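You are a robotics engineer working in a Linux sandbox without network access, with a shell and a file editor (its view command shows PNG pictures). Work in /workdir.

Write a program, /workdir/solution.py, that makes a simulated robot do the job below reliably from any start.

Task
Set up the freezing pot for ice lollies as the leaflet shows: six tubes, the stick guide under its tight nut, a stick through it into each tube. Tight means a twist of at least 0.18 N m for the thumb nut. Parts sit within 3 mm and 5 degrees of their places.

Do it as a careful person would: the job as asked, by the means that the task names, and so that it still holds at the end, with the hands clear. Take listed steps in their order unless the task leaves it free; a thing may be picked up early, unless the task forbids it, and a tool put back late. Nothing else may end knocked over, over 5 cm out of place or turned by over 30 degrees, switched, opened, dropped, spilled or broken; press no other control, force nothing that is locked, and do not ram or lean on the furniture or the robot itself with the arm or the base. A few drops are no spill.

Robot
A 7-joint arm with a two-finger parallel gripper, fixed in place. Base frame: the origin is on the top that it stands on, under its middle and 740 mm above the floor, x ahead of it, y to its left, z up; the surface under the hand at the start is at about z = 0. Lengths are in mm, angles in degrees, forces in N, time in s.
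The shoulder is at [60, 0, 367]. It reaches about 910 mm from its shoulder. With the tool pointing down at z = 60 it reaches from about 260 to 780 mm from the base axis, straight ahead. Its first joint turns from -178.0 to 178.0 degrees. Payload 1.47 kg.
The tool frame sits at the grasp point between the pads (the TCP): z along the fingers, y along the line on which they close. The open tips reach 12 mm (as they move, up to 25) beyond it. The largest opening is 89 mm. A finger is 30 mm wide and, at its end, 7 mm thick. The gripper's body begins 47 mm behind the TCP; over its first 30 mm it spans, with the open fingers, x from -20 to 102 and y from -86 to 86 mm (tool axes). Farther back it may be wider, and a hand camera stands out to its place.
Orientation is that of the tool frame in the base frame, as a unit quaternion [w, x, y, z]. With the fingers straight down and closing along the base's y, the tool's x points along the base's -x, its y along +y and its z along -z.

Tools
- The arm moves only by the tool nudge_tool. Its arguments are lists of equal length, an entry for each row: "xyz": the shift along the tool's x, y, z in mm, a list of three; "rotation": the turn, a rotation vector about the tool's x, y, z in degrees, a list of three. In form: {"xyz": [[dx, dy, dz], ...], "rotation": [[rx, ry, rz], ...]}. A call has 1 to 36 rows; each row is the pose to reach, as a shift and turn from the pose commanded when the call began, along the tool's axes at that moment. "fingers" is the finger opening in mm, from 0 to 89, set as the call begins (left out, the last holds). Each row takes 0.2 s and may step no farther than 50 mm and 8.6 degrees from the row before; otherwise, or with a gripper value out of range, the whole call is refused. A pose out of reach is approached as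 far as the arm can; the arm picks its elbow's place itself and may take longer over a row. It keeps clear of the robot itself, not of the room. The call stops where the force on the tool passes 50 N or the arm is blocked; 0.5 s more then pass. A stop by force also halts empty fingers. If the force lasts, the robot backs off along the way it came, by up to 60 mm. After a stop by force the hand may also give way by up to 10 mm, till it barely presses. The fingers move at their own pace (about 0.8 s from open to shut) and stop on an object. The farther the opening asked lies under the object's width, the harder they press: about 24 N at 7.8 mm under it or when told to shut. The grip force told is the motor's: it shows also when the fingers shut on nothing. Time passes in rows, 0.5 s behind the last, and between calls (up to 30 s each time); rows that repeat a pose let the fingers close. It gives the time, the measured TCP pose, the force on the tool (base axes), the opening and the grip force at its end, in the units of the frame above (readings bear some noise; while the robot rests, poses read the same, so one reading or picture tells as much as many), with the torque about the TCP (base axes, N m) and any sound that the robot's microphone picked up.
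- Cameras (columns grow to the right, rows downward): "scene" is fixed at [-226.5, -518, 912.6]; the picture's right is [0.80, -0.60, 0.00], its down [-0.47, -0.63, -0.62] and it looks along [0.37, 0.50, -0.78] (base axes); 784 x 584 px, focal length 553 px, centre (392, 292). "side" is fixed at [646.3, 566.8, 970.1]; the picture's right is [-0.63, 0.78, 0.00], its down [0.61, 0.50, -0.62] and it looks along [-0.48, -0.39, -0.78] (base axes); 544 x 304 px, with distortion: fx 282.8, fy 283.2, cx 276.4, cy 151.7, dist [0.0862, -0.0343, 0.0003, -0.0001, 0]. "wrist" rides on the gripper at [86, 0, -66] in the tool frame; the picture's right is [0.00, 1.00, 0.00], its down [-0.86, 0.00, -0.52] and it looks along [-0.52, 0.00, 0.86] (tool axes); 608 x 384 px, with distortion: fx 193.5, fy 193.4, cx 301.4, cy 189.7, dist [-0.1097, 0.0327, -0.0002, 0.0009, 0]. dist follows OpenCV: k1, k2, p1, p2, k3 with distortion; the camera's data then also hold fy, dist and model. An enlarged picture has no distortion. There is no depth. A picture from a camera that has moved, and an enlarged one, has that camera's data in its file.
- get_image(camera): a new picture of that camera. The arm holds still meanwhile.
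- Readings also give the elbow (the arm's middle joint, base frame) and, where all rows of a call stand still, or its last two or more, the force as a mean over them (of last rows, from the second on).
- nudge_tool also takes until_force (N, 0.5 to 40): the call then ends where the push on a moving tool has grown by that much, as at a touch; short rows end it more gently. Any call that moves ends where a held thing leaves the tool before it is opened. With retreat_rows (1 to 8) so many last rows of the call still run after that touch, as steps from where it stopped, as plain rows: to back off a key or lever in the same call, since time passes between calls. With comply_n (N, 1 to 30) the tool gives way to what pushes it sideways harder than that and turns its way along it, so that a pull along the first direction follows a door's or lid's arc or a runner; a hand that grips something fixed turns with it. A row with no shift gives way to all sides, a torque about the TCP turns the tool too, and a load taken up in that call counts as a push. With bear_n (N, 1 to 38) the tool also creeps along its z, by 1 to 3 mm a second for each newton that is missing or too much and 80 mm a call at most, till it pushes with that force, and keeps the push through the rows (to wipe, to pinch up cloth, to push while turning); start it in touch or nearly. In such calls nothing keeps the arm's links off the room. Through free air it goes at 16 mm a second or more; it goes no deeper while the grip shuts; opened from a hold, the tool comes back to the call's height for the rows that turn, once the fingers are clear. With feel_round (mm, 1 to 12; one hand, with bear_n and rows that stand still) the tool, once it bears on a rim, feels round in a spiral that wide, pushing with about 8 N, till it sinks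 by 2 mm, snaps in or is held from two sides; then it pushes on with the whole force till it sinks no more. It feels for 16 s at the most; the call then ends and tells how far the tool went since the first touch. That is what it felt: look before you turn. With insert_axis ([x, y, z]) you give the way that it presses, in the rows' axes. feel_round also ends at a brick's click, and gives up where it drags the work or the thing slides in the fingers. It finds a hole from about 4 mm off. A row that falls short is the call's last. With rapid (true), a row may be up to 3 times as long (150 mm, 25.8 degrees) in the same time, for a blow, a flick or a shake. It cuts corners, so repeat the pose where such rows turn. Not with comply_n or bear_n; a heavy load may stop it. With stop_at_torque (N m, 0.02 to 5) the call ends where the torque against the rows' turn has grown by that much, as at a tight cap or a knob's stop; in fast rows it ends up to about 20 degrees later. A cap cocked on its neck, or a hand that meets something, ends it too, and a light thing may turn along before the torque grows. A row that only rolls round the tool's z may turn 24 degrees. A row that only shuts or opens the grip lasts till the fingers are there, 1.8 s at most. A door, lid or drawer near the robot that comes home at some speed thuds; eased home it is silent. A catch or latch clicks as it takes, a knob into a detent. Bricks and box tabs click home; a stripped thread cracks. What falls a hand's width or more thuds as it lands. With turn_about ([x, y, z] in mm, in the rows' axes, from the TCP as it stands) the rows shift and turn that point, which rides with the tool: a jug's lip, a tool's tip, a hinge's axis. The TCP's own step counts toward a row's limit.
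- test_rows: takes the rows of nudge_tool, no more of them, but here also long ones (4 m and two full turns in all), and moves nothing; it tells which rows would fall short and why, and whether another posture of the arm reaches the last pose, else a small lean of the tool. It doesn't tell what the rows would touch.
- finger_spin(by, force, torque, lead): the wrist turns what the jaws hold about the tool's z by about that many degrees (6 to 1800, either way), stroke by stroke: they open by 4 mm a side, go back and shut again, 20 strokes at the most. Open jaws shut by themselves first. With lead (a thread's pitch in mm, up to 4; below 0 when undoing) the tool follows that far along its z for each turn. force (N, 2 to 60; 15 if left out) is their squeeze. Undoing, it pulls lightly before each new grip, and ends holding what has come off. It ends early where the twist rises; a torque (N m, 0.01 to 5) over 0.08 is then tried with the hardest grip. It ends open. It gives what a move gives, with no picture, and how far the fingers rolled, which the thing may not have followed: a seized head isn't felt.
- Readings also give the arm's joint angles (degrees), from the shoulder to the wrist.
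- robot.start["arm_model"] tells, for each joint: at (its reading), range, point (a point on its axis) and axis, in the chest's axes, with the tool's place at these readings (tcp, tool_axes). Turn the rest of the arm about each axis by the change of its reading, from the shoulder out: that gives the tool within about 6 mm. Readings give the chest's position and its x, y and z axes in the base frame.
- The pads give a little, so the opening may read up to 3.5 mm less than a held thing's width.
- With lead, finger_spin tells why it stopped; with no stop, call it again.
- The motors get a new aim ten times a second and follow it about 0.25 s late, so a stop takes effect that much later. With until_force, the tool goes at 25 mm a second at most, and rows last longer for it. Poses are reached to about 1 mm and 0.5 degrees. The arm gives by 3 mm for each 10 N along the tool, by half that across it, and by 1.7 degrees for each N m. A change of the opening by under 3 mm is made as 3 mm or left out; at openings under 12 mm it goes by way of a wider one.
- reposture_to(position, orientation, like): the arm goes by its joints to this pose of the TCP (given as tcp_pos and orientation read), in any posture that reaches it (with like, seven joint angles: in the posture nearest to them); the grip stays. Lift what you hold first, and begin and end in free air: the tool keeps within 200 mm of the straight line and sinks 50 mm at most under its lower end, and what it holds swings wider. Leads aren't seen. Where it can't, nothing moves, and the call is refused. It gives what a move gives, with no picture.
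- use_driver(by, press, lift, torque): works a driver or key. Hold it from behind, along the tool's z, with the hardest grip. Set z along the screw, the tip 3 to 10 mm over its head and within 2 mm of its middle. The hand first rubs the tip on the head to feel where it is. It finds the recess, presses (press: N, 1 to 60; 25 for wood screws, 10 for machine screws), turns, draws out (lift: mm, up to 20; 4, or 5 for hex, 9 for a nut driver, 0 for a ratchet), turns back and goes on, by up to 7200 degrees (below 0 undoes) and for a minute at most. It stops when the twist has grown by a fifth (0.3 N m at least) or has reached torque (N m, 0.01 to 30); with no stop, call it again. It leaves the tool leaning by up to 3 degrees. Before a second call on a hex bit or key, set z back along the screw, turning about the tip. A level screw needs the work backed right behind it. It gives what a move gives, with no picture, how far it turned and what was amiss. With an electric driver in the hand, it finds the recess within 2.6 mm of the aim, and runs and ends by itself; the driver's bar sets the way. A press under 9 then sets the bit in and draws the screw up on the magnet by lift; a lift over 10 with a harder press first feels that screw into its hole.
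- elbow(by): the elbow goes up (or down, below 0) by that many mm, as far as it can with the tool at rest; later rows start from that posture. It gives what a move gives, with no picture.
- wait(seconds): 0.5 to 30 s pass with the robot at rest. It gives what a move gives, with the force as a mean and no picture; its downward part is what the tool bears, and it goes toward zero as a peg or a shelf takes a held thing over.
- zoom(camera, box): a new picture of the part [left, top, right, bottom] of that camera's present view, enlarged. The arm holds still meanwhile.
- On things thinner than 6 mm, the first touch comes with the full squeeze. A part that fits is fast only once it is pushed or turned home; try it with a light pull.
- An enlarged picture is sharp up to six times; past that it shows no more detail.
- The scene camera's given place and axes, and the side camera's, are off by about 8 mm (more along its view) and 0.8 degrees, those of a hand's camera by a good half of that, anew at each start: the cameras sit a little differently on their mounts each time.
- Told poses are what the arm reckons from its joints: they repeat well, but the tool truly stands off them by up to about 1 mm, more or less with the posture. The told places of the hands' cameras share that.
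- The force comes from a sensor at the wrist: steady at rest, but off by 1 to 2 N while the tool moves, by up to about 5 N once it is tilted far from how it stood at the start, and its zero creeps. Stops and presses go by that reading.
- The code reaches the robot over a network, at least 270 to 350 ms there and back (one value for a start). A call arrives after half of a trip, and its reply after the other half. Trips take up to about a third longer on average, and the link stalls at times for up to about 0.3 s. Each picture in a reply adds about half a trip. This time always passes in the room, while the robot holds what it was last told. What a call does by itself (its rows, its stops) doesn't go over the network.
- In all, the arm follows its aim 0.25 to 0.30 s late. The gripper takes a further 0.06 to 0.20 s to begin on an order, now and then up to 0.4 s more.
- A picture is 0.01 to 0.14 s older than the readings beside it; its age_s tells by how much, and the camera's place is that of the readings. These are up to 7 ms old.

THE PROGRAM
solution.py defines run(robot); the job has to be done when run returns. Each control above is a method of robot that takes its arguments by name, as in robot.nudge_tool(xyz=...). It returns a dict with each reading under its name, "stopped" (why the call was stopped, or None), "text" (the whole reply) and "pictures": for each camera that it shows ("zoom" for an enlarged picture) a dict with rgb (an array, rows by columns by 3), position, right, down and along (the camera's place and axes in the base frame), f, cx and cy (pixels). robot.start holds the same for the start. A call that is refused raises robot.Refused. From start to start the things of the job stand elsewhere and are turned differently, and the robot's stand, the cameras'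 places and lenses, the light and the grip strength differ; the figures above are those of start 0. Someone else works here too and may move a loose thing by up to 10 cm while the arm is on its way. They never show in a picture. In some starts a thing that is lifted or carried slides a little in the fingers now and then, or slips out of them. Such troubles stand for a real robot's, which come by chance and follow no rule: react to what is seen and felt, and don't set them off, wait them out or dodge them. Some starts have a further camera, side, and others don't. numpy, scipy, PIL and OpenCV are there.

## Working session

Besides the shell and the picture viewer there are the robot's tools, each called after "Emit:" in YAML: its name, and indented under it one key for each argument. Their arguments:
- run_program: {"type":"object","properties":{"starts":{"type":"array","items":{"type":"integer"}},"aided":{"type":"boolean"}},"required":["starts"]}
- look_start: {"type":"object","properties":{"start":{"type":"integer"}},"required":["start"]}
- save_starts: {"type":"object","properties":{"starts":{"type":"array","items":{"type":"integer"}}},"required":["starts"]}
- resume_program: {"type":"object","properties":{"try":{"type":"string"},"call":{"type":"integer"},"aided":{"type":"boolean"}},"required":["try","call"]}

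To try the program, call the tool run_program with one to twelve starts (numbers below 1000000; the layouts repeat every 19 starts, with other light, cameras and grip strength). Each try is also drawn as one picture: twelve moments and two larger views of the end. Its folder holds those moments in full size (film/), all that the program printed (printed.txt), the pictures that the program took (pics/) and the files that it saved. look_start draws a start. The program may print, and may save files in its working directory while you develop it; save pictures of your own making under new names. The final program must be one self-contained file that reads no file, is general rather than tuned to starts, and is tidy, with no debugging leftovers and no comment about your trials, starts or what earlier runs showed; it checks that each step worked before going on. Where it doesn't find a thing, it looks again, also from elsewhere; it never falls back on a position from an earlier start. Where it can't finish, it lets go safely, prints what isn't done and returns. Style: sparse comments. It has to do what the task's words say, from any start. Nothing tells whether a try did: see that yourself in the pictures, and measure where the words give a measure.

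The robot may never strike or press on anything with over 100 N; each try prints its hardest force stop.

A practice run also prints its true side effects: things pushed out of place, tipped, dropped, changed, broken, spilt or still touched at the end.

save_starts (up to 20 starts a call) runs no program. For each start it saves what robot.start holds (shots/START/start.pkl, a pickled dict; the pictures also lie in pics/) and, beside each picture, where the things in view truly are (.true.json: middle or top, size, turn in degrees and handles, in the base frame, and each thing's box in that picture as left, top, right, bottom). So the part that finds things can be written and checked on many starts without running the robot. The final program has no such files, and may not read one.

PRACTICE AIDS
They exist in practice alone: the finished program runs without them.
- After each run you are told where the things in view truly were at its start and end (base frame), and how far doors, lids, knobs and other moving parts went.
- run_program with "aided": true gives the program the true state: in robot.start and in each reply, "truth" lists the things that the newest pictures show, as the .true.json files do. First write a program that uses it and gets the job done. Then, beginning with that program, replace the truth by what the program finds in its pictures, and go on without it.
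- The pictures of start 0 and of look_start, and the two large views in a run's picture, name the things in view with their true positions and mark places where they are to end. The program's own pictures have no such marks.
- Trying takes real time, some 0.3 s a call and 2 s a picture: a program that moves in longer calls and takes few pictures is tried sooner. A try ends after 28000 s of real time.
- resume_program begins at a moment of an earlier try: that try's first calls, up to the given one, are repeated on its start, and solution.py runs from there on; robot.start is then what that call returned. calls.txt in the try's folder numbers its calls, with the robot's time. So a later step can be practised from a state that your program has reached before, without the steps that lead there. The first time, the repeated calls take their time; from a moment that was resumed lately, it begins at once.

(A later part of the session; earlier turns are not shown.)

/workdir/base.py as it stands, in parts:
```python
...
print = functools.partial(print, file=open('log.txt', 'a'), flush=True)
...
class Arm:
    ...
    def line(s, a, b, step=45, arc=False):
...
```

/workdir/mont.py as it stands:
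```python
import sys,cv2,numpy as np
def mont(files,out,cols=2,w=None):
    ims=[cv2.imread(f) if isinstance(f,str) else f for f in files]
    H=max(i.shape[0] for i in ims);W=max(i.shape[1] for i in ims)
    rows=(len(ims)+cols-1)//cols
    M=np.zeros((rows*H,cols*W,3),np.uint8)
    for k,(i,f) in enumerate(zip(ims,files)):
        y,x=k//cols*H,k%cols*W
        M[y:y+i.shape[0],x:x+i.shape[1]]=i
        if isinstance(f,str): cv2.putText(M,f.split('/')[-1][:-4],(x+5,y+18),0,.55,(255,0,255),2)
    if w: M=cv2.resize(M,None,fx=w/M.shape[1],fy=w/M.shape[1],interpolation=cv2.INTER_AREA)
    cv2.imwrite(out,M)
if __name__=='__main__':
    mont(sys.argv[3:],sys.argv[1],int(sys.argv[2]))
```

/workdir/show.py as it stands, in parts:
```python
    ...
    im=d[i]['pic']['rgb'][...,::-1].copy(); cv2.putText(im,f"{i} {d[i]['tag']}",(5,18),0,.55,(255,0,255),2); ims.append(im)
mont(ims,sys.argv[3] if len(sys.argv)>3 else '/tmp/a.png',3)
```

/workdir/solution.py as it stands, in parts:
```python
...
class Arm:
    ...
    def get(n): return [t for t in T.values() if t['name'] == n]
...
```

Emit:
run_program:
  starts: [19,20,21,22,23,24,25,26,27,28]
  aided: true

```text
start 19: the program ran to its end; ended at 75 s after 45 calls; force stops 0; side effects: none; picture: runs/009_start19/film.png
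truly, at the start (base frame, mm): freezing pot middle [393.0, 31.0, 56.0], turned 169.0 degrees; lolly tube middle [499.0, 285.0, 38.0], turned -112.0 degrees; lolly tube middle [215.0, 125.0, 38.0], turned 127.0 degrees; lolly tube middle [168.0, 536.0, 38.0], turned 52.0 degrees; lolly tube middle [292.0, 226.0, 38.0], turned -58.0 degrees; lolly tube middle [104.0, 332.0, 13.0], turned 80.0 degrees; lolly tube middle [347.0, 198.0, 38.0], turned 94.0 degrees; stick guide middle [424.0, -226.0, 6.0], turned 90.0 degrees; bamboo stick middle [211.0, -402.0, 68.0], turned -96.0 degrees; bamboo stick middle [207.0, -446.0, 68.0], turned -96.0 degrees; bamboo stick middle [256.0, -407.0, 68.0], turned -96.0 degrees; bamboo stick middle [252.0, -450.0, 68.0], turned -96.0 degrees; bamboo stick middle [301.0, -411.0, 68.0], turned -96.0 degrees; bamboo stick middle [297.0, -455.0, 68.0], turned -96.0 degrees; thumb nut middle [180.0, -27.0, 7.0], turned -96.0 degrees; leaflet middle [642.0, 126.0, 133.0], turned -90.0 degrees
truly, at the end (base frame, mm): freezing pot middle [393.0, 31.0, 56.0], turned 169.0 degrees; lolly tube middle [499.0, 285.0, 38.0], turned -112.0 degrees; lolly tube middle [215.0, 125.0, 38.0], turned 127.0 degrees; lolly tube middle [168.0, 536.0, 38.0], turned 52.0 degrees; lolly tube middle [292.0, 226.0, 38.0], turned -58.0 degrees; lolly tube middle [104.0, 332.0, 13.0], turned 80.0 degrees; lolly tube middle [347.0, 198.0, 38.0], turned 94.0 degrees; stick guide middle [424.0, -226.0, 6.0], turned 90.0 degrees; bamboo stick middle [211.0, -402.0, 68.0], turned -96.0 degrees; bamboo stick middle [207.0, -446.0, 68.0], turned -96.0 degrees; bamboo stick middle [256.0, -407.0, 68.0], turned -96.0 degrees; bamboo stick middle [252.0, -450.0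, 68.0], turned -96.0 degrees; bamboo stick middle [301.0, -411.0, 68.0], turned -96.0 degrees; bamboo stick middle [297.0, -455.0, 68.0], turned -96.0 degrees; thumb nut middle [180.0, -27.0, 7.0], turned -96.0 degrees; stick block middle [254.0, -429.0, 19.0], turned -96.0 degrees

start 20: the program ran to its end; ended at 67 s after 45 calls; force stops 0; side effects: none; picture: runs/009_start20/film.png
truly, at the start (base frame, mm): freezing pot middle [569.0, -61.0, 56.0], turned 34.0 degrees; lolly tube middle [462.0, -281.0, 38.0], turned -55.0 degrees; lolly tube middle [588.0, -251.0, 38.0], turned 42.0 degrees; lolly tube middle [670.0, -355.0, 38.0], turned 167.0 degrees; lolly tube middle [777.0, -46.0, 38.0], turned 4.0 degrees; lolly tube middle [527.0, -228.0, 38.0], turned 85.0 degrees; lolly tube middle [681.0, -162.0, 38.0], turned 156.0 degrees; stick guide middle [388.0, 27.0, 6.0], turned 130.0 degrees; bamboo stick middle [345.0, 321.0, 68.0], turned 166.0 degrees; bamboo stick middle [303.0, 332.0, 68.0], turned 166.0 degrees; bamboo stick middle [335.0, 277.0, 68.0], turned 166.0 degrees; bamboo stick middle [292.0, 288.0, 68.0], turned 166.0 degrees; bamboo stick middle [324.0, 234.0, 68.0], turned 166.0 degrees; bamboo stick middle [281.0, 244.0, 68.0], turned 166.0 degrees; thumb nut middle [451.0, -156.0, 7.0], turned -172.0 degrees; leaflet middle [245.0, -328.0, 133.0], turned 141.0 degrees
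truly, at the end (base frame, mm): freezing pot middle [569.0, -61.0, 56.0], turned 34.0 degrees; lolly tube middle [462.0, -281.0, 38.0], turned -55.0 degrees; lolly tube middle [588.0, -251.0, 38.0], turned 42.0 degrees; lolly tube middle [670.0, -355.0, 38.0], turned 167.0 degrees; lolly tube middle [777.0, -46.0, 38.0], turned 4.0 degrees; lolly tube middle [527.0, -228.0, 38.0], turned 85.0 degrees; lolly tube middle [681.0, -162.0, 38.0], turned 156.0 degrees; stick guide middle [388.0, 27.0, 6.0], turned 130.0 degrees; bamboo stick middle [345.0, 321.0, 68.0], turned 166.0 degrees; bamboo stick middle [303.0, 332.0, 68.0], turned 166.0 degrees; bamboo stick middle [335.0, 277.0, 68.0], turned 166.0 degrees; bamboo stick middle [292.0, 288.0, 68.0], turned 166.0 degrees; bamboo stick middle [324.0, 234.0, 68.0], turned 166.0 degrees; bamboo stick middle [281.0, 244.0, 68.0], turned 166.0 degrees; thumb nut middle [451.0, -156.0, 7.0], turned -172.0 degrees; stick block middle [313.0, 283.0, 19.0], turned 166.0 degrees

start 21: the program ran to its end; ended at 71 s after 45 calls; force stops 0; side effects: none; picture: runs/009_start21/film.png
truly, at the start (base frame, mm): freezing pot middle [536.0, -260.0, 56.0], turned -126.0 degrees; lolly tube middle [319.0, -58.0, 38.0], turned -120.0 degrees; lolly tube middle [174.0, 52.0, 13.0], turned 145.0 degrees; lolly tube middle [527.0, -48.0, 38.0], turned 96.0 degrees; lolly tube middle [545.0, 136.0, 38.0], turned -56.0 degrees; lolly tube middle [496.0, 116.0, 38.0], turned -121.0 degrees; lolly tube middle [346.0, 249.0, 38.0], turned -21.0 degrees; stick guide middle [735.0, -158.0, 6.0], turned -66.0 degrees; bamboo stick middle [647.0, -412.0, 68.0], turned -27.0 degrees; bamboo stick middle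 [686.0, -432.0, 68.0], turned -27.0 degrees; bamboo stick middle [667.0, -372.0, 68.0], turned -27.0 degrees; bamboo stick middle [706.0, -392.0, 68.0], turned -27.0 degrees; bamboo stick middle [687.0, -332.0, 68.0], turned -27.0 degrees; bamboo stick middle [727.0, -352.0, 68.0], turned -27.0 degrees; thumb nut middle [182.0, -49.0, 7.0], turned 174.0 degrees; tube block middle [297.0, 99.0, 16.0], turned -45.0 degrees
truly, at the end (base frame, mm): freezing pot middle [536.0, -260.0, 56.0], turned -126.0 degrees; lolly tube middle [319.0, -58.0, 38.0], turned -120.0 degrees; lolly tube middle [174.0, 52.0, 13.0], turned 145.0 degrees; lolly tube middle [527.0, -48.0, 38.0], turned 96.0 degrees; lolly tube middle [545.0, 136.0, 38.0], turned -56.0 degrees; lolly tube middle [496.0, 116.0, 38.0], turned -121.0 degrees; lolly tube middle [346.0, 249.0, 38.0], turned -21.0 degrees; stick guide middle [735.0, -158.0, 6.0], turned -66.0 degrees; bamboo stick middle [647.0, -412.0, 68.0], turned -27.0 degrees; bamboo stick middle [686.0, -432.0, 68.0], turned -27.0 degrees; bamboo stick middle [667.0, -372.0, 68.0], turned -27.0 degrees; bamboo stick middle [706.0, -392.0, 68.0], turned -27.0 degrees; bamboo stick middle [687.0, -332.0, 68.0], turned -27.0 degrees; bamboo stick middle [727.0, -352.0, 68.0], turned -27.0 degrees; thumb nut middle [182.0, -49.0, 7.0], turned 174.0 degrees; stick block middle [687.0, -382.0, 19.0], turned -27.0 degrees

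start 22: the program ran to its end; ended at 75 s after 45 calls; force stops 0; side effects: none; picture: runs/009_start22/film.png
truly, at the start (base frame, mm): freezing pot middle [384.0, 139.0, 56.0], turned -4.0 degrees; lolly tube middle [650.0, 86.0, 38.0], turned 12.0 degrees; lolly tube middle [629.0, 15.0, 38.0], turned 67.0 degrees; lolly tube middle [600.0, 429.0, 38.0], turned -120.0 degrees; lolly tube middle [799.0, 188.0, 38.0], turned -125.0 degrees; lolly tube middle [540.0, 59.0, 38.0], turned -155.0 degrees; lolly tube middle [517.0, 394.0, 38.0], turned 32.0 degrees; stick guide middle [233.0, -26.0, 6.0], turned -135.0 degrees; bamboo stick middle [193.0, -299.0, 68.0], turned -112.0 degrees; bamboo stick middle [177.0, -340.0, 68.0], turned -112.0 degrees; bamboo stick middle [235.0, -316.0, 68.0], turned -112.0 degrees; bamboo stick middle [218.0, -357.0, 68.0], turned -112.0 degrees; bamboo stick middle [276.0, -333.0, 68.0], turned -112.0 degrees; bamboo stick middle [260.0, -374.0, 68.0], turned -112.0 degrees; thumb nut middle [513.0, 289.0, 7.0], turned -96.0 degrees; leaflet middle [665.0, -207.0, 133.0], turned -141.0 degrees
truly, at the end (base frame, mm): freezing pot middle [384.0, 139.0, 56.0], turned -4.0 degrees; lolly tube middle [650.0, 86.0, 38.0], turned 12.0 degrees; lolly tube middle [629.0, 15.0, 38.0], turned 67.0 degrees; lolly tube middle [600.0, 429.0, 38.0], turned -120.0 degrees; lolly tube middle [799.0, 188.0, 38.0], turned -125.0 degrees; lolly tube middle [540.0, 59.0, 38.0], turned -155.0 degrees; lolly tube middle [517.0, 394.0, 38.0], turned 32.0 degrees; stick guide middle [233.0, -26.0, 6.0], turned -135.0 degrees; bamboo stick middle [193.0, -299.0, 68.0], turned -112.0 degrees; bamboo stick middle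 [177.0, -340.0, 68.0], turned -112.0 degrees; bamboo stick middle [235.0, -316.0, 68.0], turned -112.0 degrees; bamboo stick middle [218.0, -357.0, 68.0], turned -112.0 degrees; bamboo stick middle [276.0, -333.0, 68.0], turned -112.0 degrees; bamboo stick middle [260.0, -374.0, 68.0], turned -112.0 degrees; thumb nut middle [513.0, 289.0, 7.0], turned -96.0 degrees; stick block middle [226.0, -336.0, 19.0], turned -112.0 degrees

start 23: the program ran to its end; ended at 72 s after 45 calls; force stops 0; side effects: none; picture: runs/009_start23/film.png
truly, at the start (base frame, mm): freezing pot middle [308.0, 196.0, 56.0], turned -11.0 degrees; lolly tube middle [251.0, 355.0, 38.0], turned 45.0 degrees; lolly tube middle [58.0, 582.0, 38.0], turned 179.0 degrees; lolly tube middle [360.0, 680.0, 38.0], turned -118.0 degrees; lolly tube middle [278.0, 432.0, 38.0], turned -176.0 degrees; lolly tube middle [359.0, 415.0, 38.0], turned 149.0 degrees; lolly tube middle [118.0, 518.0, 38.0], turned -137.0 degrees; stick guide middle [241.0, -53.0, 6.0], turned -92.0 degrees; bamboo stick middle [245.0, -171.0, 68.0], turned -127.0 degrees; bamboo stick middle [219.0, -206.0, 68.0], turned -127.0 degrees; bamboo stick middle [281.0, -198.0, 68.0], turned -127.0 degrees; bamboo stick middle [255.0, -233.0, 68.0], turned -127.0 degrees; bamboo stick middle [317.0, -224.0, 68.0], turned -127.0 degrees; bamboo stick middle [291.0, -260.0, 68.0], turned -127.0 degrees; thumb nut middle [383.0, 542.0, 7.0], turned 167.0 degrees; leaflet middle [616.0, 217.0, 133.0], turned -79.0 degrees
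truly, at the end (base frame, mm): freezing pot middle [308.0, 196.0, 56.0], turned -11.0 degrees; lolly tube middle [251.0, 355.0, 38.0], turned 45.0 degrees; lolly tube middle [58.0, 582.0, 38.0], turned 179.0 degrees; lolly tube middle [360.0, 680.0, 38.0], turned -118.0 degrees; lolly tube middle [278.0, 432.0, 38.0], turned -176.0 degrees; lolly tube middle [359.0, 415.0, 38.0], turned 149.0 degrees; lolly tube middle [118.0, 518.0, 38.0], turned -137.0 degrees; stick guide middle [241.0, -53.0, 6.0], turned -92.0 degrees; bamboo stick middle [245.0, -171.0, 68.0], turned -127.0 degrees; bamboo stick middle [219.0, -206.0, 68.0], turned -127.0 degrees; bamboo stick middle [281.0, -198.0, 68.0], turned -127.0 degrees; bamboo stick middle [255.0, -233.0, 68.0], turned -127.0 degrees; bamboo stick middle [317.0, -224.0, 68.0], turned -127.0 degrees; bamboo stick middle [291.0, -260.0, 68.0], turned -127.0 degrees; thumb nut middle [383.0, 542.0, 7.0], turned 167.0 degrees; stick block middle [268.0, -215.0, 19.0], turned -127.0 degrees

start 24: the program ran to its end; ended at 73 s after 45 calls; force stops 0; side effects: none; picture: runs/009_start24/film.png
truly, at the start (base frame, mm): freezing pot middle [312.0, -62.0, 56.0], turned -136.0 degrees; lolly tube middle [369.0, 147.0, 38.0], turned -94.0 degrees; lolly tube middle [451.0, -2.0, 38.0], turned 83.0 degrees; lolly tube middle [394.0, 209.0, 38.0], turned -111.0 degrees; lolly tube middle [514.0, 275.0, 38.0], turned -124.0 degrees; lolly tube middle [359.0, 84.0, 38.0], turned -120.0 degrees; lolly tube middle [748.0, 88.0, 38.0], turned -129.0 degrees; stick guide middle [144.0, -166.0, 6.0], turned -130.0 degrees; bamboo stick middle [67.0, -289.0, 68.0], turned -116.0 degrees; bamboo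 stick middle [48.0, -328.0, 68.0], turned -116.0 degrees; bamboo stick middle [107.0, -308.0, 68.0], turned -116.0 degrees; bamboo stick middle [88.0, -348.0, 68.0], turned -116.0 degrees; bamboo stick middle [148.0, -328.0, 68.0], turned -116.0 degrees; bamboo stick middle [128.0, -368.0, 68.0], turned -116.0 degrees; thumb nut middle [520.0, 93.0, 7.0], turned -158.0 degrees; tube block middle [594.0, 198.0, 16.0], turned -135.0 degrees
truly, at the end (base frame, mm): freezing pot middle [312.0, -62.0, 56.0], turned -136.0 degrees; lolly tube middle [369.0, 147.0, 38.0], turned -94.0 degrees; lolly tube middle [451.0, -2.0, 38.0], turned 83.0 degrees; lolly tube middle [394.0, 209.0, 38.0], turned -111.0 degrees; lolly tube middle [514.0, 275.0, 38.0], turned -124.0 degrees; lolly tube middle [359.0, 84.0, 38.0], turned -120.0 degrees; lolly tube middle [748.0, 88.0, 38.0], turned -129.0 degrees; stick guide middle [144.0, -166.0, 6.0], turned -130.0 degrees; bamboo stick middle [67.0, -289.0, 68.0], turned -116.0 degrees; bamboo stick middle [48.0, -328.0, 68.0], turned -116.0 degrees; bamboo stick middle [107.0, -308.0, 68.0], turned -116.0 degrees; bamboo stick middle [88.0, -348.0, 68.0], turned -116.0 degrees; bamboo stick middle [148.0, -328.0, 68.0], turned -116.0 degrees; bamboo stick middle [128.0, -368.0, 68.0], turned -116.0 degrees; thumb nut middle [520.0, 93.0, 7.0], turned -158.0 degrees; stick block middle [98.0, -328.0, 19.0], turned -116.0 degrees

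start 25: the program ran to its end; ended at 76 s after 45 calls; force stops 0; side effects: none; picture: runs/009_start25/film.png
truly, at the start (base frame, mm): freezing pot middle [441.0, -247.0, 56.0], turned 172.0 degrees; lolly tube middle [477.0, -533.0, 38.0], turned 123.0 degrees; lolly tube middle [196.0, -265.0, 38.0], turned -149.0 degrees; lolly tube middle [289.0, -752.0, 38.0], turned -26.0 degrees; lolly tube middle [472.0, -631.0, 38.0], turned 120.0 degrees; lolly tube middle [142.0, -383.0, 38.0], turned 99.0 degrees; lolly tube middle [285.0, -447.0, 38.0], turned -81.0 degrees; stick guide middle [215.0, -70.0, 6.0], turned 80.0 degrees; bamboo stick middle [329.0, 124.0, 68.0], turned 66.0 degrees; bamboo stick middle [346.0, 165.0, 68.0], turned 66.0 degrees; bamboo stick middle [287.0, 142.0, 68.0], turned 66.0 degrees; bamboo stick middle [305.0, 183.0, 68.0], turned 66.0 degrees; bamboo stick middle [246.0, 161.0, 68.0], turned 66.0 degrees; bamboo stick middle [264.0, 201.0, 68.0], turned 66.0 degrees; thumb nut middle [166.0, -213.0, 7.0], turned -83.0 degrees; stick block middle [296.0, 162.0, 19.0], turned 66.0 degrees
truly, at the end (base frame, mm): freezing pot middle [441.0, -247.0, 56.0], turned 172.0 degrees; lolly tube middle [477.0, -533.0, 38.0], turned 123.0 degrees; lolly tube middle [196.0, -265.0, 38.0], turned -149.0 degrees; lolly tube middle [289.0, -752.0, 38.0], turned -26.0 degrees; lolly tube middle [472.0, -631.0, 38.0], turned 120.0 degrees; lolly tube middle [142.0, -383.0, 38.0], turned 99.0 degrees; lolly tube middle [285.0, -447.0, 38.0], turned -81.0 degrees; stick guide middle [215.0, -70.0, 6.0], turned 80.0 degrees; bamboo stick middle [329.0, 124.0, 68.0], turned 66.0 degrees; bamboo stick middle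 [346.0, 165.0, 68.0], turned 66.0 degrees; bamboo stick middle [287.0, 142.0, 68.0], turned 66.0 degrees; bamboo stick middle [305.0, 183.0, 68.0], turned 66.0 degrees; bamboo stick middle [246.0, 161.0, 68.0], turned 66.0 degrees; bamboo stick middle [264.0, 201.0, 68.0], turned 66.0 degrees; thumb nut middle [166.0, -213.0, 7.0], turned -83.0 degrees; stick block middle [296.0, 162.0, 19.0], turned 66.0 degrees

start 26: the program ran to its end; ended at 73 s after 45 calls; force stops 0; side effects: none; picture: runs/009_start26/film.png
truly, at the start (base frame, mm): freezing pot middle [344.0, 175.0, 56.0], turned 89.0 degrees; lolly tube middle [209.0, 353.0, 38.0], turned -136.0 degrees; lolly tube middle [467.0, 704.0, 38.0], turned -161.0 degrees; lolly tube middle [325.0, 313.0, 38.0], turned 96.0 degrees; lolly tube middle [282.0, 388.0, 38.0], turned 99.0 degrees; lolly tube middle [177.0, 594.0, 38.0], turned 175.0 degrees; lolly tube middle [192.0, 154.0, 38.0], turned 24.0 degrees; stick guide middle [290.0, -53.0, 6.0], turned -92.0 degrees; bamboo stick middle [240.0, -192.0, 68.0], turned -96.0 degrees; bamboo stick middle [236.0, -236.0, 68.0], turned -96.0 degrees; bamboo stick middle [285.0, -197.0, 68.0], turned -96.0 degrees; bamboo stick middle [280.0, -240.0, 68.0], turned -96.0 degrees; bamboo stick middle [330.0, -201.0, 68.0], turned -96.0 degrees; bamboo stick middle [325.0, -245.0, 68.0], turned -96.0 degrees; thumb nut middle [117.0, 390.0, 7.0], turned -50.0 degrees; leaflet middle [575.0, 273.0, 133.0], turned -90.0 degrees
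truly, at the end (base frame, mm): freezing pot middle [353.0, 113.0, 56.0], turned 90.0 degrees; lolly tube middle [209.0, 353.0, 38.0], turned -136.0 degrees; lolly tube middle [467.0, 704.0, 38.0], turned -161.0 degrees; lolly tube middle [325.0, 313.0, 38.0], turned 96.0 degrees; lolly tube middle [282.0, 388.0, 38.0], turned 99.0 degrees; lolly tube middle [177.0, 594.0, 38.0], turned 175.0 degrees; lolly tube middle [192.0, 154.0, 38.0], turned 24.0 degrees; stick guide middle [290.0, -53.0, 6.0], turned -92.0 degrees; bamboo stick middle [240.0, -192.0, 68.0], turned -96.0 degrees; bamboo stick middle [236.0, -236.0, 68.0], turned -96.0 degrees; bamboo stick middle [285.0, -197.0, 68.0], turned -96.0 degrees; bamboo stick middle [280.0, -240.0, 68.0], turned -96.0 degrees; bamboo stick middle [330.0, -201.0, 68.0], turned -96.0 degrees; bamboo stick middle [325.0, -245.0, 68.0], turned -96.0 degrees; thumb nut middle [117.0, 390.0, 7.0], turned -50.0 degrees; stick block middle [283.0, -219.0, 19.0], turned -96.0 degrees

start 27: the program ran to its end; ended at 79 s after 45 calls; force stops 0; side effects: none; picture: runs/009_start27/film.png
truly, at the start (base frame, mm): freezing pot middle [382.0, 114.0, 56.0], turned -34.0 degrees; lolly tube middle [121.0, 342.0, 38.0], turned 133.0 degrees; lolly tube middle [226.0, 281.0, 38.0], turned 2.0 degrees; lolly tube middle [183.0, 569.0, 38.0], turned -89.0 degrees; lolly tube middle [322.0, 309.0, 38.0], turned -93.0 degrees; lolly tube middle [438.0, 457.0, 38.0], turned 138.0 degrees; lolly tube middle [401.0, 387.0, 38.0], turned 46.0 degrees; stick guide middle [245.0, -125.0, 6.0], turned -59.0 degrees; bamboo stick middle [183.0, -318.0, 68.0], turned -56.0 degrees; bamboo stick middle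 [207.0, -354.0, 68.0], turned -56.0 degrees; bamboo stick middle [220.0, -293.0, 68.0], turned -56.0 degrees; bamboo stick middle [245.0, -329.0, 68.0], turned -56.0 degrees; bamboo stick middle [258.0, -268.0, 68.0], turned -56.0 degrees; bamboo stick middle [282.0, -304.0, 68.0], turned -56.0 degrees; thumb nut middle [188.0, 196.0, 7.0], turned 100.0 degrees; tube block middle [280.0, 460.0, 16.0], turned -90.0 degrees
truly, at the end (base frame, mm): freezing pot middle [382.0, 114.0, 56.0], turned -34.0 degrees; lolly tube middle [121.0, 342.0, 38.0], turned 133.0 degrees; lolly tube middle [226.0, 281.0, 38.0], turned 2.0 degrees; lolly tube middle [183.0, 569.0, 38.0], turned -89.0 degrees; lolly tube middle [322.0, 309.0, 38.0], turned -93.0 degrees; lolly tube middle [438.0, 457.0, 38.0], turned 138.0 degrees; lolly tube middle [401.0, 387.0, 38.0], turned 46.0 degrees; stick guide middle [245.0, -125.0, 6.0], turned -59.0 degrees; bamboo stick middle [183.0, -318.0, 68.0], turned -56.0 degrees; bamboo stick middle [207.0, -354.0, 68.0], turned -56.0 degrees; bamboo stick middle [220.0, -293.0, 68.0], turned -56.0 degrees; bamboo stick middle [245.0, -329.0, 68.0], turned -56.0 degrees; bamboo stick middle [258.0, -268.0, 68.0], turned -56.0 degrees; bamboo stick middle [282.0, -304.0, 68.0], turned -56.0 degrees; thumb nut middle [188.0, 196.0, 7.0], turned 100.0 degrees; stick block middle [232.0, -311.0, 19.0], turned -56.0 degrees

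start 28: the program ran to its end; ended at 68 s after 45 calls; force stops 0; side effects: none; picture: runs/009_start28/film.png
truly, at the start (base frame, mm): freezing pot middle [441.0, -64.0, 56.0], turned -26.0 degrees; lolly tube middle [431.0, 306.0, 38.0], turned -142.0 degrees; lolly tube middle [411.0, 364.0, 38.0], turned -90.0 degrees; lolly tube middle [508.0, 158.0, 38.0], turned -114.0 degrees; lolly tube middle [405.0, 209.0, 38.0], turned 42.0 degrees; lolly tube middle [451.0, 176.0, 38.0], turned -173.0 degrees; lolly tube middle [489.0, 276.0, 38.0], turned -161.0 degrees; stick guide middle [281.0, 156.0, 6.0], turned -25.0 degrees; bamboo stick middle [205.0, -226.0, 68.0], turned -107.0 degrees; bamboo stick middle [192.0, -268.0, 68.0], turned -107.0 degrees; bamboo stick middle [248.0, -239.0, 68.0], turned -107.0 degrees; bamboo stick middle [235.0, -281.0, 68.0], turned -107.0 degrees; bamboo stick middle [291.0, -252.0, 68.0], turned -107.0 degrees; bamboo stick middle [279.0, -294.0, 68.0], turned -107.0 degrees; thumb nut middle [730.0, 250.0, 7.0], turned 55.0 degrees; leaflet middle [650.0, -207.0, 133.0], turned -139.0 degrees
truly, at the end (base frame, mm): freezing pot middle [441.0, -64.0, 56.0], turned -26.0 degrees; lolly tube middle [431.0, 306.0, 38.0], turned -142.0 degrees; lolly tube middle [411.0, 364.0, 38.0], turned -90.0 degrees; lolly tube middle [508.0, 158.0, 38.0], turned -114.0 degrees; lolly tube middle [405.0, 209.0, 38.0], turned 42.0 degrees; lolly tube middle [451.0, 176.0, 38.0], turned -173.0 degrees; lolly tube middle [489.0, 276.0, 38.0], turned -161.0 degrees; stick guide middle [281.0, 156.0, 6.0], turned -25.0 degrees; bamboo stick middle [205.0, -226.0, 68.0], turned -107.0 degrees; bamboo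 stick middle [192.0, -268.0, 68.0], turned -107.0 degrees; bamboo stick middle [248.0, -239.0, 68.0], turned -107.0 degrees; bamboo stick middle [235.0, -281.0, 68.0], turned -107.0 degrees; bamboo stick middle [291.0, -252.0, 68.0], turned -107.0 degrees; bamboo stick middle [279.0, -294.0, 68.0], turned -107.0 degrees; thumb nut middle [730.0, 250.0, 7.0], turned 55.0 degrees; stick block middle [242.0, -260.0, 19.0], turned -107.0 degrees
```

```bash
cd /workdir; cat > vis.py <<'E'
import numpy as np, cv2, pickle, glob
from scipy.spatial.transform import Rotation as Rot
from scipy.optimize import least_squares
from scipy import ndimage as ndi

def unit(a):
    a = np.radians(a)
    return np.stack([np.cos(a), np.sin(a)], -1)

class View:
    def __init__(s, pic, mount=np.zeros(6)):
        s.rgb = pic['rgb'].astype(np.float32)
        u, _, vt = np.linalg.svd(np.array([pic['right'], pic['down'], pic['along']]).T)
        s.told = np.array(pic['position'], float), u @ vt
        s.f = np.array([pic['f'], pic.get('fy', pic['f'])])
        s.c = np.array([pic['cx'], pic['cy']]) - 0.5
        s.dist = pic.get('dist')
        s.remount(mount)
    def remount(s, m):
        p, R = s.told
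        s.p, s.R = p + R @ m[:3], R @ Rot.from_rotvec(m[3:], degrees=True).as_matrix()
    def project(s, P):
        d = (np.asarray(P, float) - s.p) @ s.R
        u = d[..., :2] / np.maximum(d[..., 2:], 1e-3)
        if s.dist is not None:
            k1, k2, p1, p2, k3 = s.dist
            x, y = u[..., 0], u[..., 1]
            r2 = np.minimum(x * x + y * y, 4.5)
            g = 1 + r2 * (k1 + r2 * (k2 + r2 * k3))
            u = np.stack([x * g + 2 * p1 * x * y + p2 * (r2 + 2 * x * x), y * g + p1 * (r2 + 2 * y * y) + 2 * p2 * x * y], -1)
        return u * s.f + s.c
    def sample(s, img, P):
        u = np.clip(s.project(P), -10, 5000).astype(np.float32)
        return cv2.remap(img, u[..., 0], u[..., 1], cv2.INTER_LINEAR, borderValue=(np.nan,) * 4)
    def ortho(s, img, c, half, z, res):
        a = np.arange(-half, half + res / 2, res)
        X, Y = np.meshgrid(a + c[0], a + c[1], indexing='ij')
        return s.sample(img, np.stack([X, Y, np.full_like(X, z)], -1))

def edges(view, img, pts, nrm, reach, step=0.1):
    t = np.arange(-reach, reach + step / 2, step)
    v = view.sample(img, pts[:, None] + t[None, :, None] * nrm[:, None])
    ok = np.isfinite(v).all(1)
    mm = np.linalg.norm(pts - view.p, axis=1).mean() / view.f[0]
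    g = ndi.gaussian_filter1d(np.nan_to_num(v), max(1, .8 * mm / step), axis=1, order=1, mode='nearest') / step
    i = g.argmax(1)
    return pts + t[i, None] * nrm, g.max(1) * ok * (i > 0) * (i < len(t) - 1)

def circle(c, r, n=36):
    d = np.c_[unit(np.arange(n) * 360 / n), np.zeros(n)]
    return np.asarray(c) + r * d, d

def load(s):
    return pickle.load(open(sorted(glob.glob(f'runs/*_start{s}/data.pkl'))[-1], 'rb'))
E
cat > cal.py <<'E'
from vis import *
import sys
def pot(x,g):
    cs=[circle([*(x[:2]+g[0]*unit(x[2]+60*k)),g[2]],g[1]) for k in range(6)]
    return np.vstack([c[0] for c in cs]),np.vstack([c[1] for c in cs])
out={}
for s in [0,2,19,20,21,22,23,24,25,27,28]:
    D=load(s); t=[t for t in D['truth'] if t['name']=='freezing pot'][0]
    vs=[View(l['pic']) for l in D['log'] if l['tag']=='pot_z']
    x=np.r_[t['centre'][:2],t['yaw'],57,14,56,np.zeros(6)].astype(float)
    for reach in (8,4,2,1):
        ms=[]
        for v in vs:
            v.remount(x[6:]); p,n=pot(x[:3],x[3:6]); e,w=edges(v,v.rgb[...,0].copy(),p,n,reach)
            uv=v.project(e); tn=v.project(e+np.cross(n,[0,0,1]))-uv; n2=np.c_[-tn[:,1],tn[:,0]]; n2/=np.linalg.norm(n2,axis=1)[:,None]
            ms.append((uv,n2*np.linalg.norm(e-v.p,axis=1)[:,None]/v.f[0],w>.2*np.median(w)))
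        def res(x):
            r=[]; p,n=pot(x[:3],x[3:6])
            for v,(uv,n2,ok) in zip(vs,ms):
                v.remount(x[6:]); r.append(((v.project(p)-uv)*n2).sum(1)[ok])
            return np.r_[np.concatenate(r),(x[5]-56)*3]
        R=least_squares(res,x,loss='soft_l1',f_scale=reach/6); x=R.x
    print(s,(x[:3]-[*t['centre'][:2],t['yaw']]).round(2),x[3:6].round(2),x[6:].round(2),np.median(abs(R.fun)).round(3),R.fun.std().round(3))
    out[s]=x
pickle.dump(out,open('cal.pkl','wb'))
E
python3 cal.py
```

```text
0 [ 0.7  -0.2   0.36] [56.25 14.71 55.99] [-2.51 -2.46  1.05 -0.21  0.33 -0.45] 0.1 0.12
2 [-0.31 -0.11 -0.16] [56.02 14.64 56.  ] [-2.37 -2.47  9.   -0.3   0.26  0.26] 0.097 0.111
19 [ 0.17 -0.6   0.33] [56.04 14.7  56.  ] [ 1.14 -5.04  1.12 -0.6   0.09  0.13] 0.013 0.087
20 [ 0.35 -1.48  0.2 ] [55.95 14.82 56.  ] [0.04 0.82 0.51 0.65 0.05 0.  ] 0.011 0.09
21 [ 0.48  0.86 -0.43] [55.98 14.72 56.  ] [-5.92 -3.01  0.2  -0.18 -0.18  0.29] 0.01 0.081
22 [0.32 0.9  0.36] [55.95 14.6  56.  ] [ 1.63 -5.32  9.06  0.34  0.1  -0.52] 0.011 0.085
23 [-0.41  0.01  0.28] [55.92 14.69 56.  ] [-3.22  2.37 -6.51 -0.11 -0.24 -0.24] 0.01 0.079
24 [-0.5   0.39  6.21] [55.96 14.72 56.  ] [-8.03 -4.1   4.35 -0.02  3.06 -5.34] 0.094 0.098
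25 [-0.15 -0.22  0.06] [56.09 14.78 56.  ] [ 0.74  0.22 10.86 -0.09 -0.06  0.38] 0.005 0.078
27 [ 0.06 -0.45 -0.13] [55.89 14.57 56.  ] [-3.66  0.81  7.76  0.47  0.62 -0.35] 0.014 0.079
28 [ 0.56 -0.11  0.46] [55.96 14.73 56.  ] [-4.16 -3.19 -1.49 -0.43  0.14 -0.47] 0.016 0.09
```

```bash
cd /workdir; cat > geo.py <<'E'
from vis import *
import json
from mont import mont
def pic(f):
    d=json.load(open(f+'.json')); d['rgb']=cv2.imread(f+'.png')[...,::-1]; return d
def pot(x,g):
    cs=[circle([*(x[:2]+g[0]*unit(x[2]+60*k)),g[2]],g[1]) for k in range(6)]
    return np.vstack([c[0] for c in cs]),np.vstack([c[1] for c in cs])
ZT=56
ims=[]
for f in ('runs/004_start3/pics/002_zoom','runs/004_start3/pics/008_zoom'):
    v=View(pic(f)); x=np.array([384,139,-4.]); m=np.zeros(6)
    if '002' in f:
        hp=np.array([[1051-784,143],[1247-784,143],[1361-784,251],[1274-784,367],[1064-784,367],[956-784,251]])
        c=np.array([[*(x[:2]+56*unit(x[2]+60*k)),ZT] for k in range(6)]); u=v.project(c); u0=u-u.mean(0)+hp.mean(0)
        hp=hp[[np.argmin(np.linalg.norm(hp-a,axis=1)) for a in u0]]
        def r0(m): v.remount(m); return np.r_[(v.project(c)-hp).ravel(),m[3:]*.3]
        m=least_squares(r0,m).x
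    else:
        v=View(pic(f.replace('008','007')))
    for reach in (8 if '008' in f else 2,2,1,.6):
        v.remount(m); p,n=pot(x,[56,14.7,ZT]); e,w=edges(v,v.rgb[...,0].copy(),p,n,reach,.05)
        uv=v.project(e); tn=v.project(e+np.cross(n,[0,0,1]))-uv; n2=np.c_[-tn[:,1],tn[:,0]]; n2/=np.linalg.norm(n2,axis=1)[:,None]
        def res(m): v.remount(m); return np.r_[((v.project(p)-uv)*n2).sum(1)[w>.3*np.median(w)],m[3:]*.3]
        m=least_squares(res,m,loss='soft_l1',f_scale=.3).x
    v=View(pic(f),m); print(m)
    # vertical slice through the axis, facing the camera
    d=v.p[:2]-x[:2]; d/=np.linalg.norm(d); t=np.array([-d[1],d[0],0])
    s=8
    a,z=np.meshgrid(np.arange(-30,30,1/s),np.arange(125,35,-1/s))
    im=np.nan_to_num(v.sample(v.rgb,np.array([*x[:2],0])+a[...,None]*t+z[...,None]*np.array([0,0,1.])))[...,::-1].astype(np.uint8).copy()
    for k in range(40,125,5):
        cv2.line(im,(0,(125-k)*s),(60,(125-k)*s),(0,0,255)); cv2.line(im,(420,(125-k)*s),(480,(125-k)*s),(0,0,255)); cv2.putText(im,str(k),(0,(125-k)*s),0,.4,(0,0,255))
    for k in range(-30,30,5): cv2.line(im,((k+30)*s,0),((k+30)*s,20),(0,0,255))
    ims.append(im)
    if '002' in f:
        im=v.rgb[...,::-1].astype(np.uint8).copy()
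        def ring(r,z,n=90,a0=0,col=(0,0,255)): cv2.polylines(im,[(v.project(np.c_[x[:2]+r*unit(np.arange(n)*360/n+a0),np.full(n,z)])*16).astype(np.int32)],True,col,1,cv2.LINE_AA,4)
        ring(90,ZT);ring(90,ZT-4);ring(88,0);ring(15,ZT);ring(15,86,col=(0,255,0));ring(4,112)
        ims.append(im)
mont(ims,'/tmp/a.png',3)
E
python3 geo.py
```

```text
[-1.46302664  6.05529478 23.70723368 -0.59229316  0.14256849  0.25129685]
[ 0.79016615 -3.62352329 -3.27723162  0.1880804   0.09715394  0.13056071]
```

View /tmp/a.png

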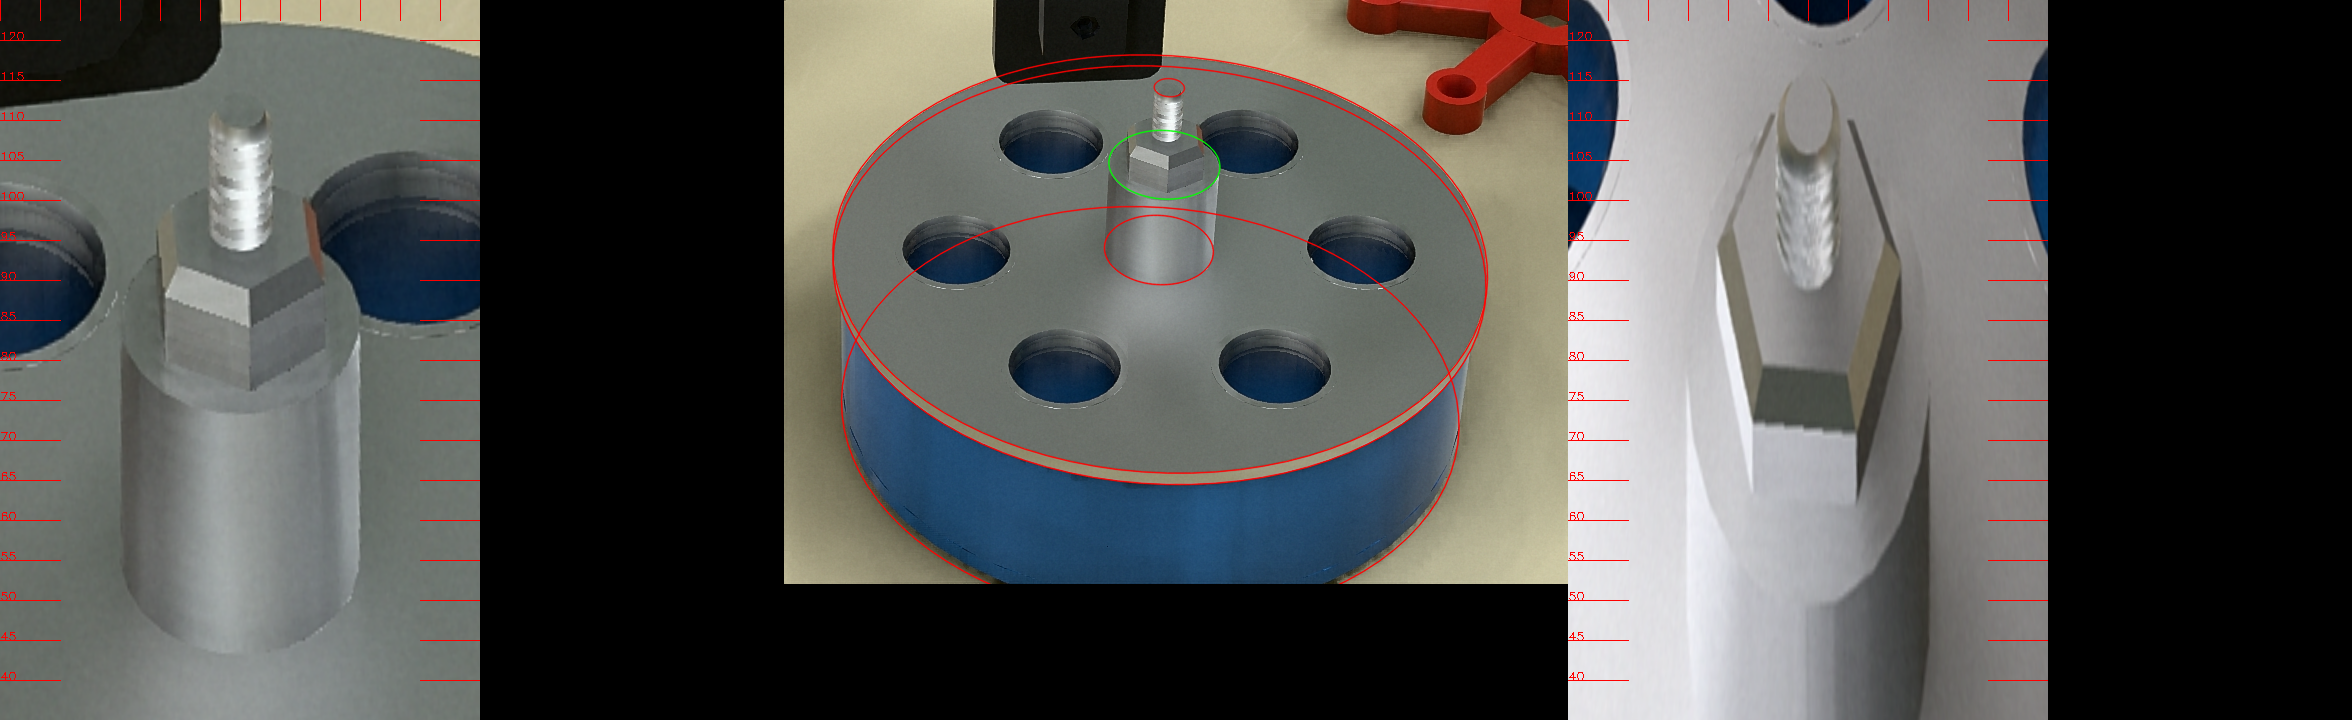

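```bash
cd /workdir; sed -i 's/(x\[5\]-56)\*3\]/(x[5]-58)*3,x[9:]*.3]/; s/57,14,56,np/56,14.7,58,np/' cal.py; python3 cal.py; cat > geo2.py <<'E'
from vis import *
from mont import mont
cal=pickle.load(open('cal.pkl','rb'))
ims=[]
def grid(im,half,res,st):
    im=np.nan_to_num(im)[...,::-1].astype(np.uint8).copy()
    for k in np.arange(-half//st*st,half+1,st):
        p=int(round((k+half)/res)); c=(255,0,0) if k else (0,255,255)
        ov=im.copy();cv2.line(ov,(p,0),(p,2000),c);cv2.line(ov,(0,p),(2000,p),c); im=cv2.addWeighted(im,.65,ov,.35,0)
        cv2.putText(im,str(int(k)),(p,12),0,.35,(0,0,0))
    return im
for s,name,z,half,st in ((2,'stick guide',12,70,10),(2,'thumb nut',14,20,5),(2,'lolly tube',76,20,5),(0,'stick block',38,80,10),(0,'stick block',128,80,10),(25,'stick guide',12,70,10)):
    D=load(s); l=[l for l in D['log'] if l['tag']==name+'_z'][0]; t=[t for t in D['truth'] if t['name']==name][0]
    v=View(l['pic'],cal[s][6:]); res=half/300
    a=np.arange(-half,half+res/2,res); A,B=np.meshgrid(a,a); e=unit(t['yaw']); n=unit(t['yaw']+90)
    P=np.dstack([t['centre'][0]+A*e[0]+B*n[0],t['centre'][1]+A*e[1]+B*n[1],np.full_like(A,z)])
    ims.append(grid(v.sample(v.rgb,P),half,res,st))
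mont(ims,'/tmp/a.png',3)
E
python3 geo2.py
```

```text
0 [ 0.7  -0.19  0.38] [56.25 14.71 57.99] [-2.55 -1.43 -0.65 -0.21  0.34 -0.46] 0.1 0.121
2 [-0.31 -0.11 -0.15] [56.03 14.64 58.  ] [-2.4  -1.44  7.28 -0.31  0.27  0.26] 0.097 0.11
19 [ 0.17 -0.6   0.33] [56.03 14.7  58.  ] [ 1.16 -4.   -0.56 -0.6   0.09  0.12] 0.016 0.088
20 [ 0.35 -1.48  0.18] [55.96 14.82 58.  ] [ 0.06  1.88 -1.22  0.65  0.04  0.01] 0.011 0.091
21 [ 0.48  0.86 -0.42] [55.99 14.72 58.  ] [-5.9  -1.95 -1.57 -0.18 -0.19  0.28] 0.008 0.079
22 [0.32 0.9  0.35] [55.95 14.6  58.  ] [ 1.65 -4.32  7.3   0.33  0.09 -0.51] 0.012 0.084
23 [-0.41  0.01  0.3 ] [55.92 14.69 58.  ] [-3.19  3.41 -8.25 -0.11 -0.24 -0.26] 0.012 0.079
24 [-0.49  0.41  4.53] [55.96 14.73 58.  ] [-5.58 -3.28  2.56 -0.03  2.21 -3.9 ] 0.094 0.111
25 [-0.15 -0.22  0.07] [56.1  14.78 58.  ] [ 0.73  1.26  9.1  -0.09 -0.05  0.38] 0.007 0.078
27 [ 0.06 -0.44 -0.12] [55.9  14.57 58.  ] [-3.64  1.88  5.98  0.47  0.62 -0.36] 0.013 0.079
28 [ 0.56 -0.1   0.48] [55.96 14.73 58.  ] [-4.17 -2.16 -3.23 -0.43  0.15 -0.48] 0.02 0.09
```

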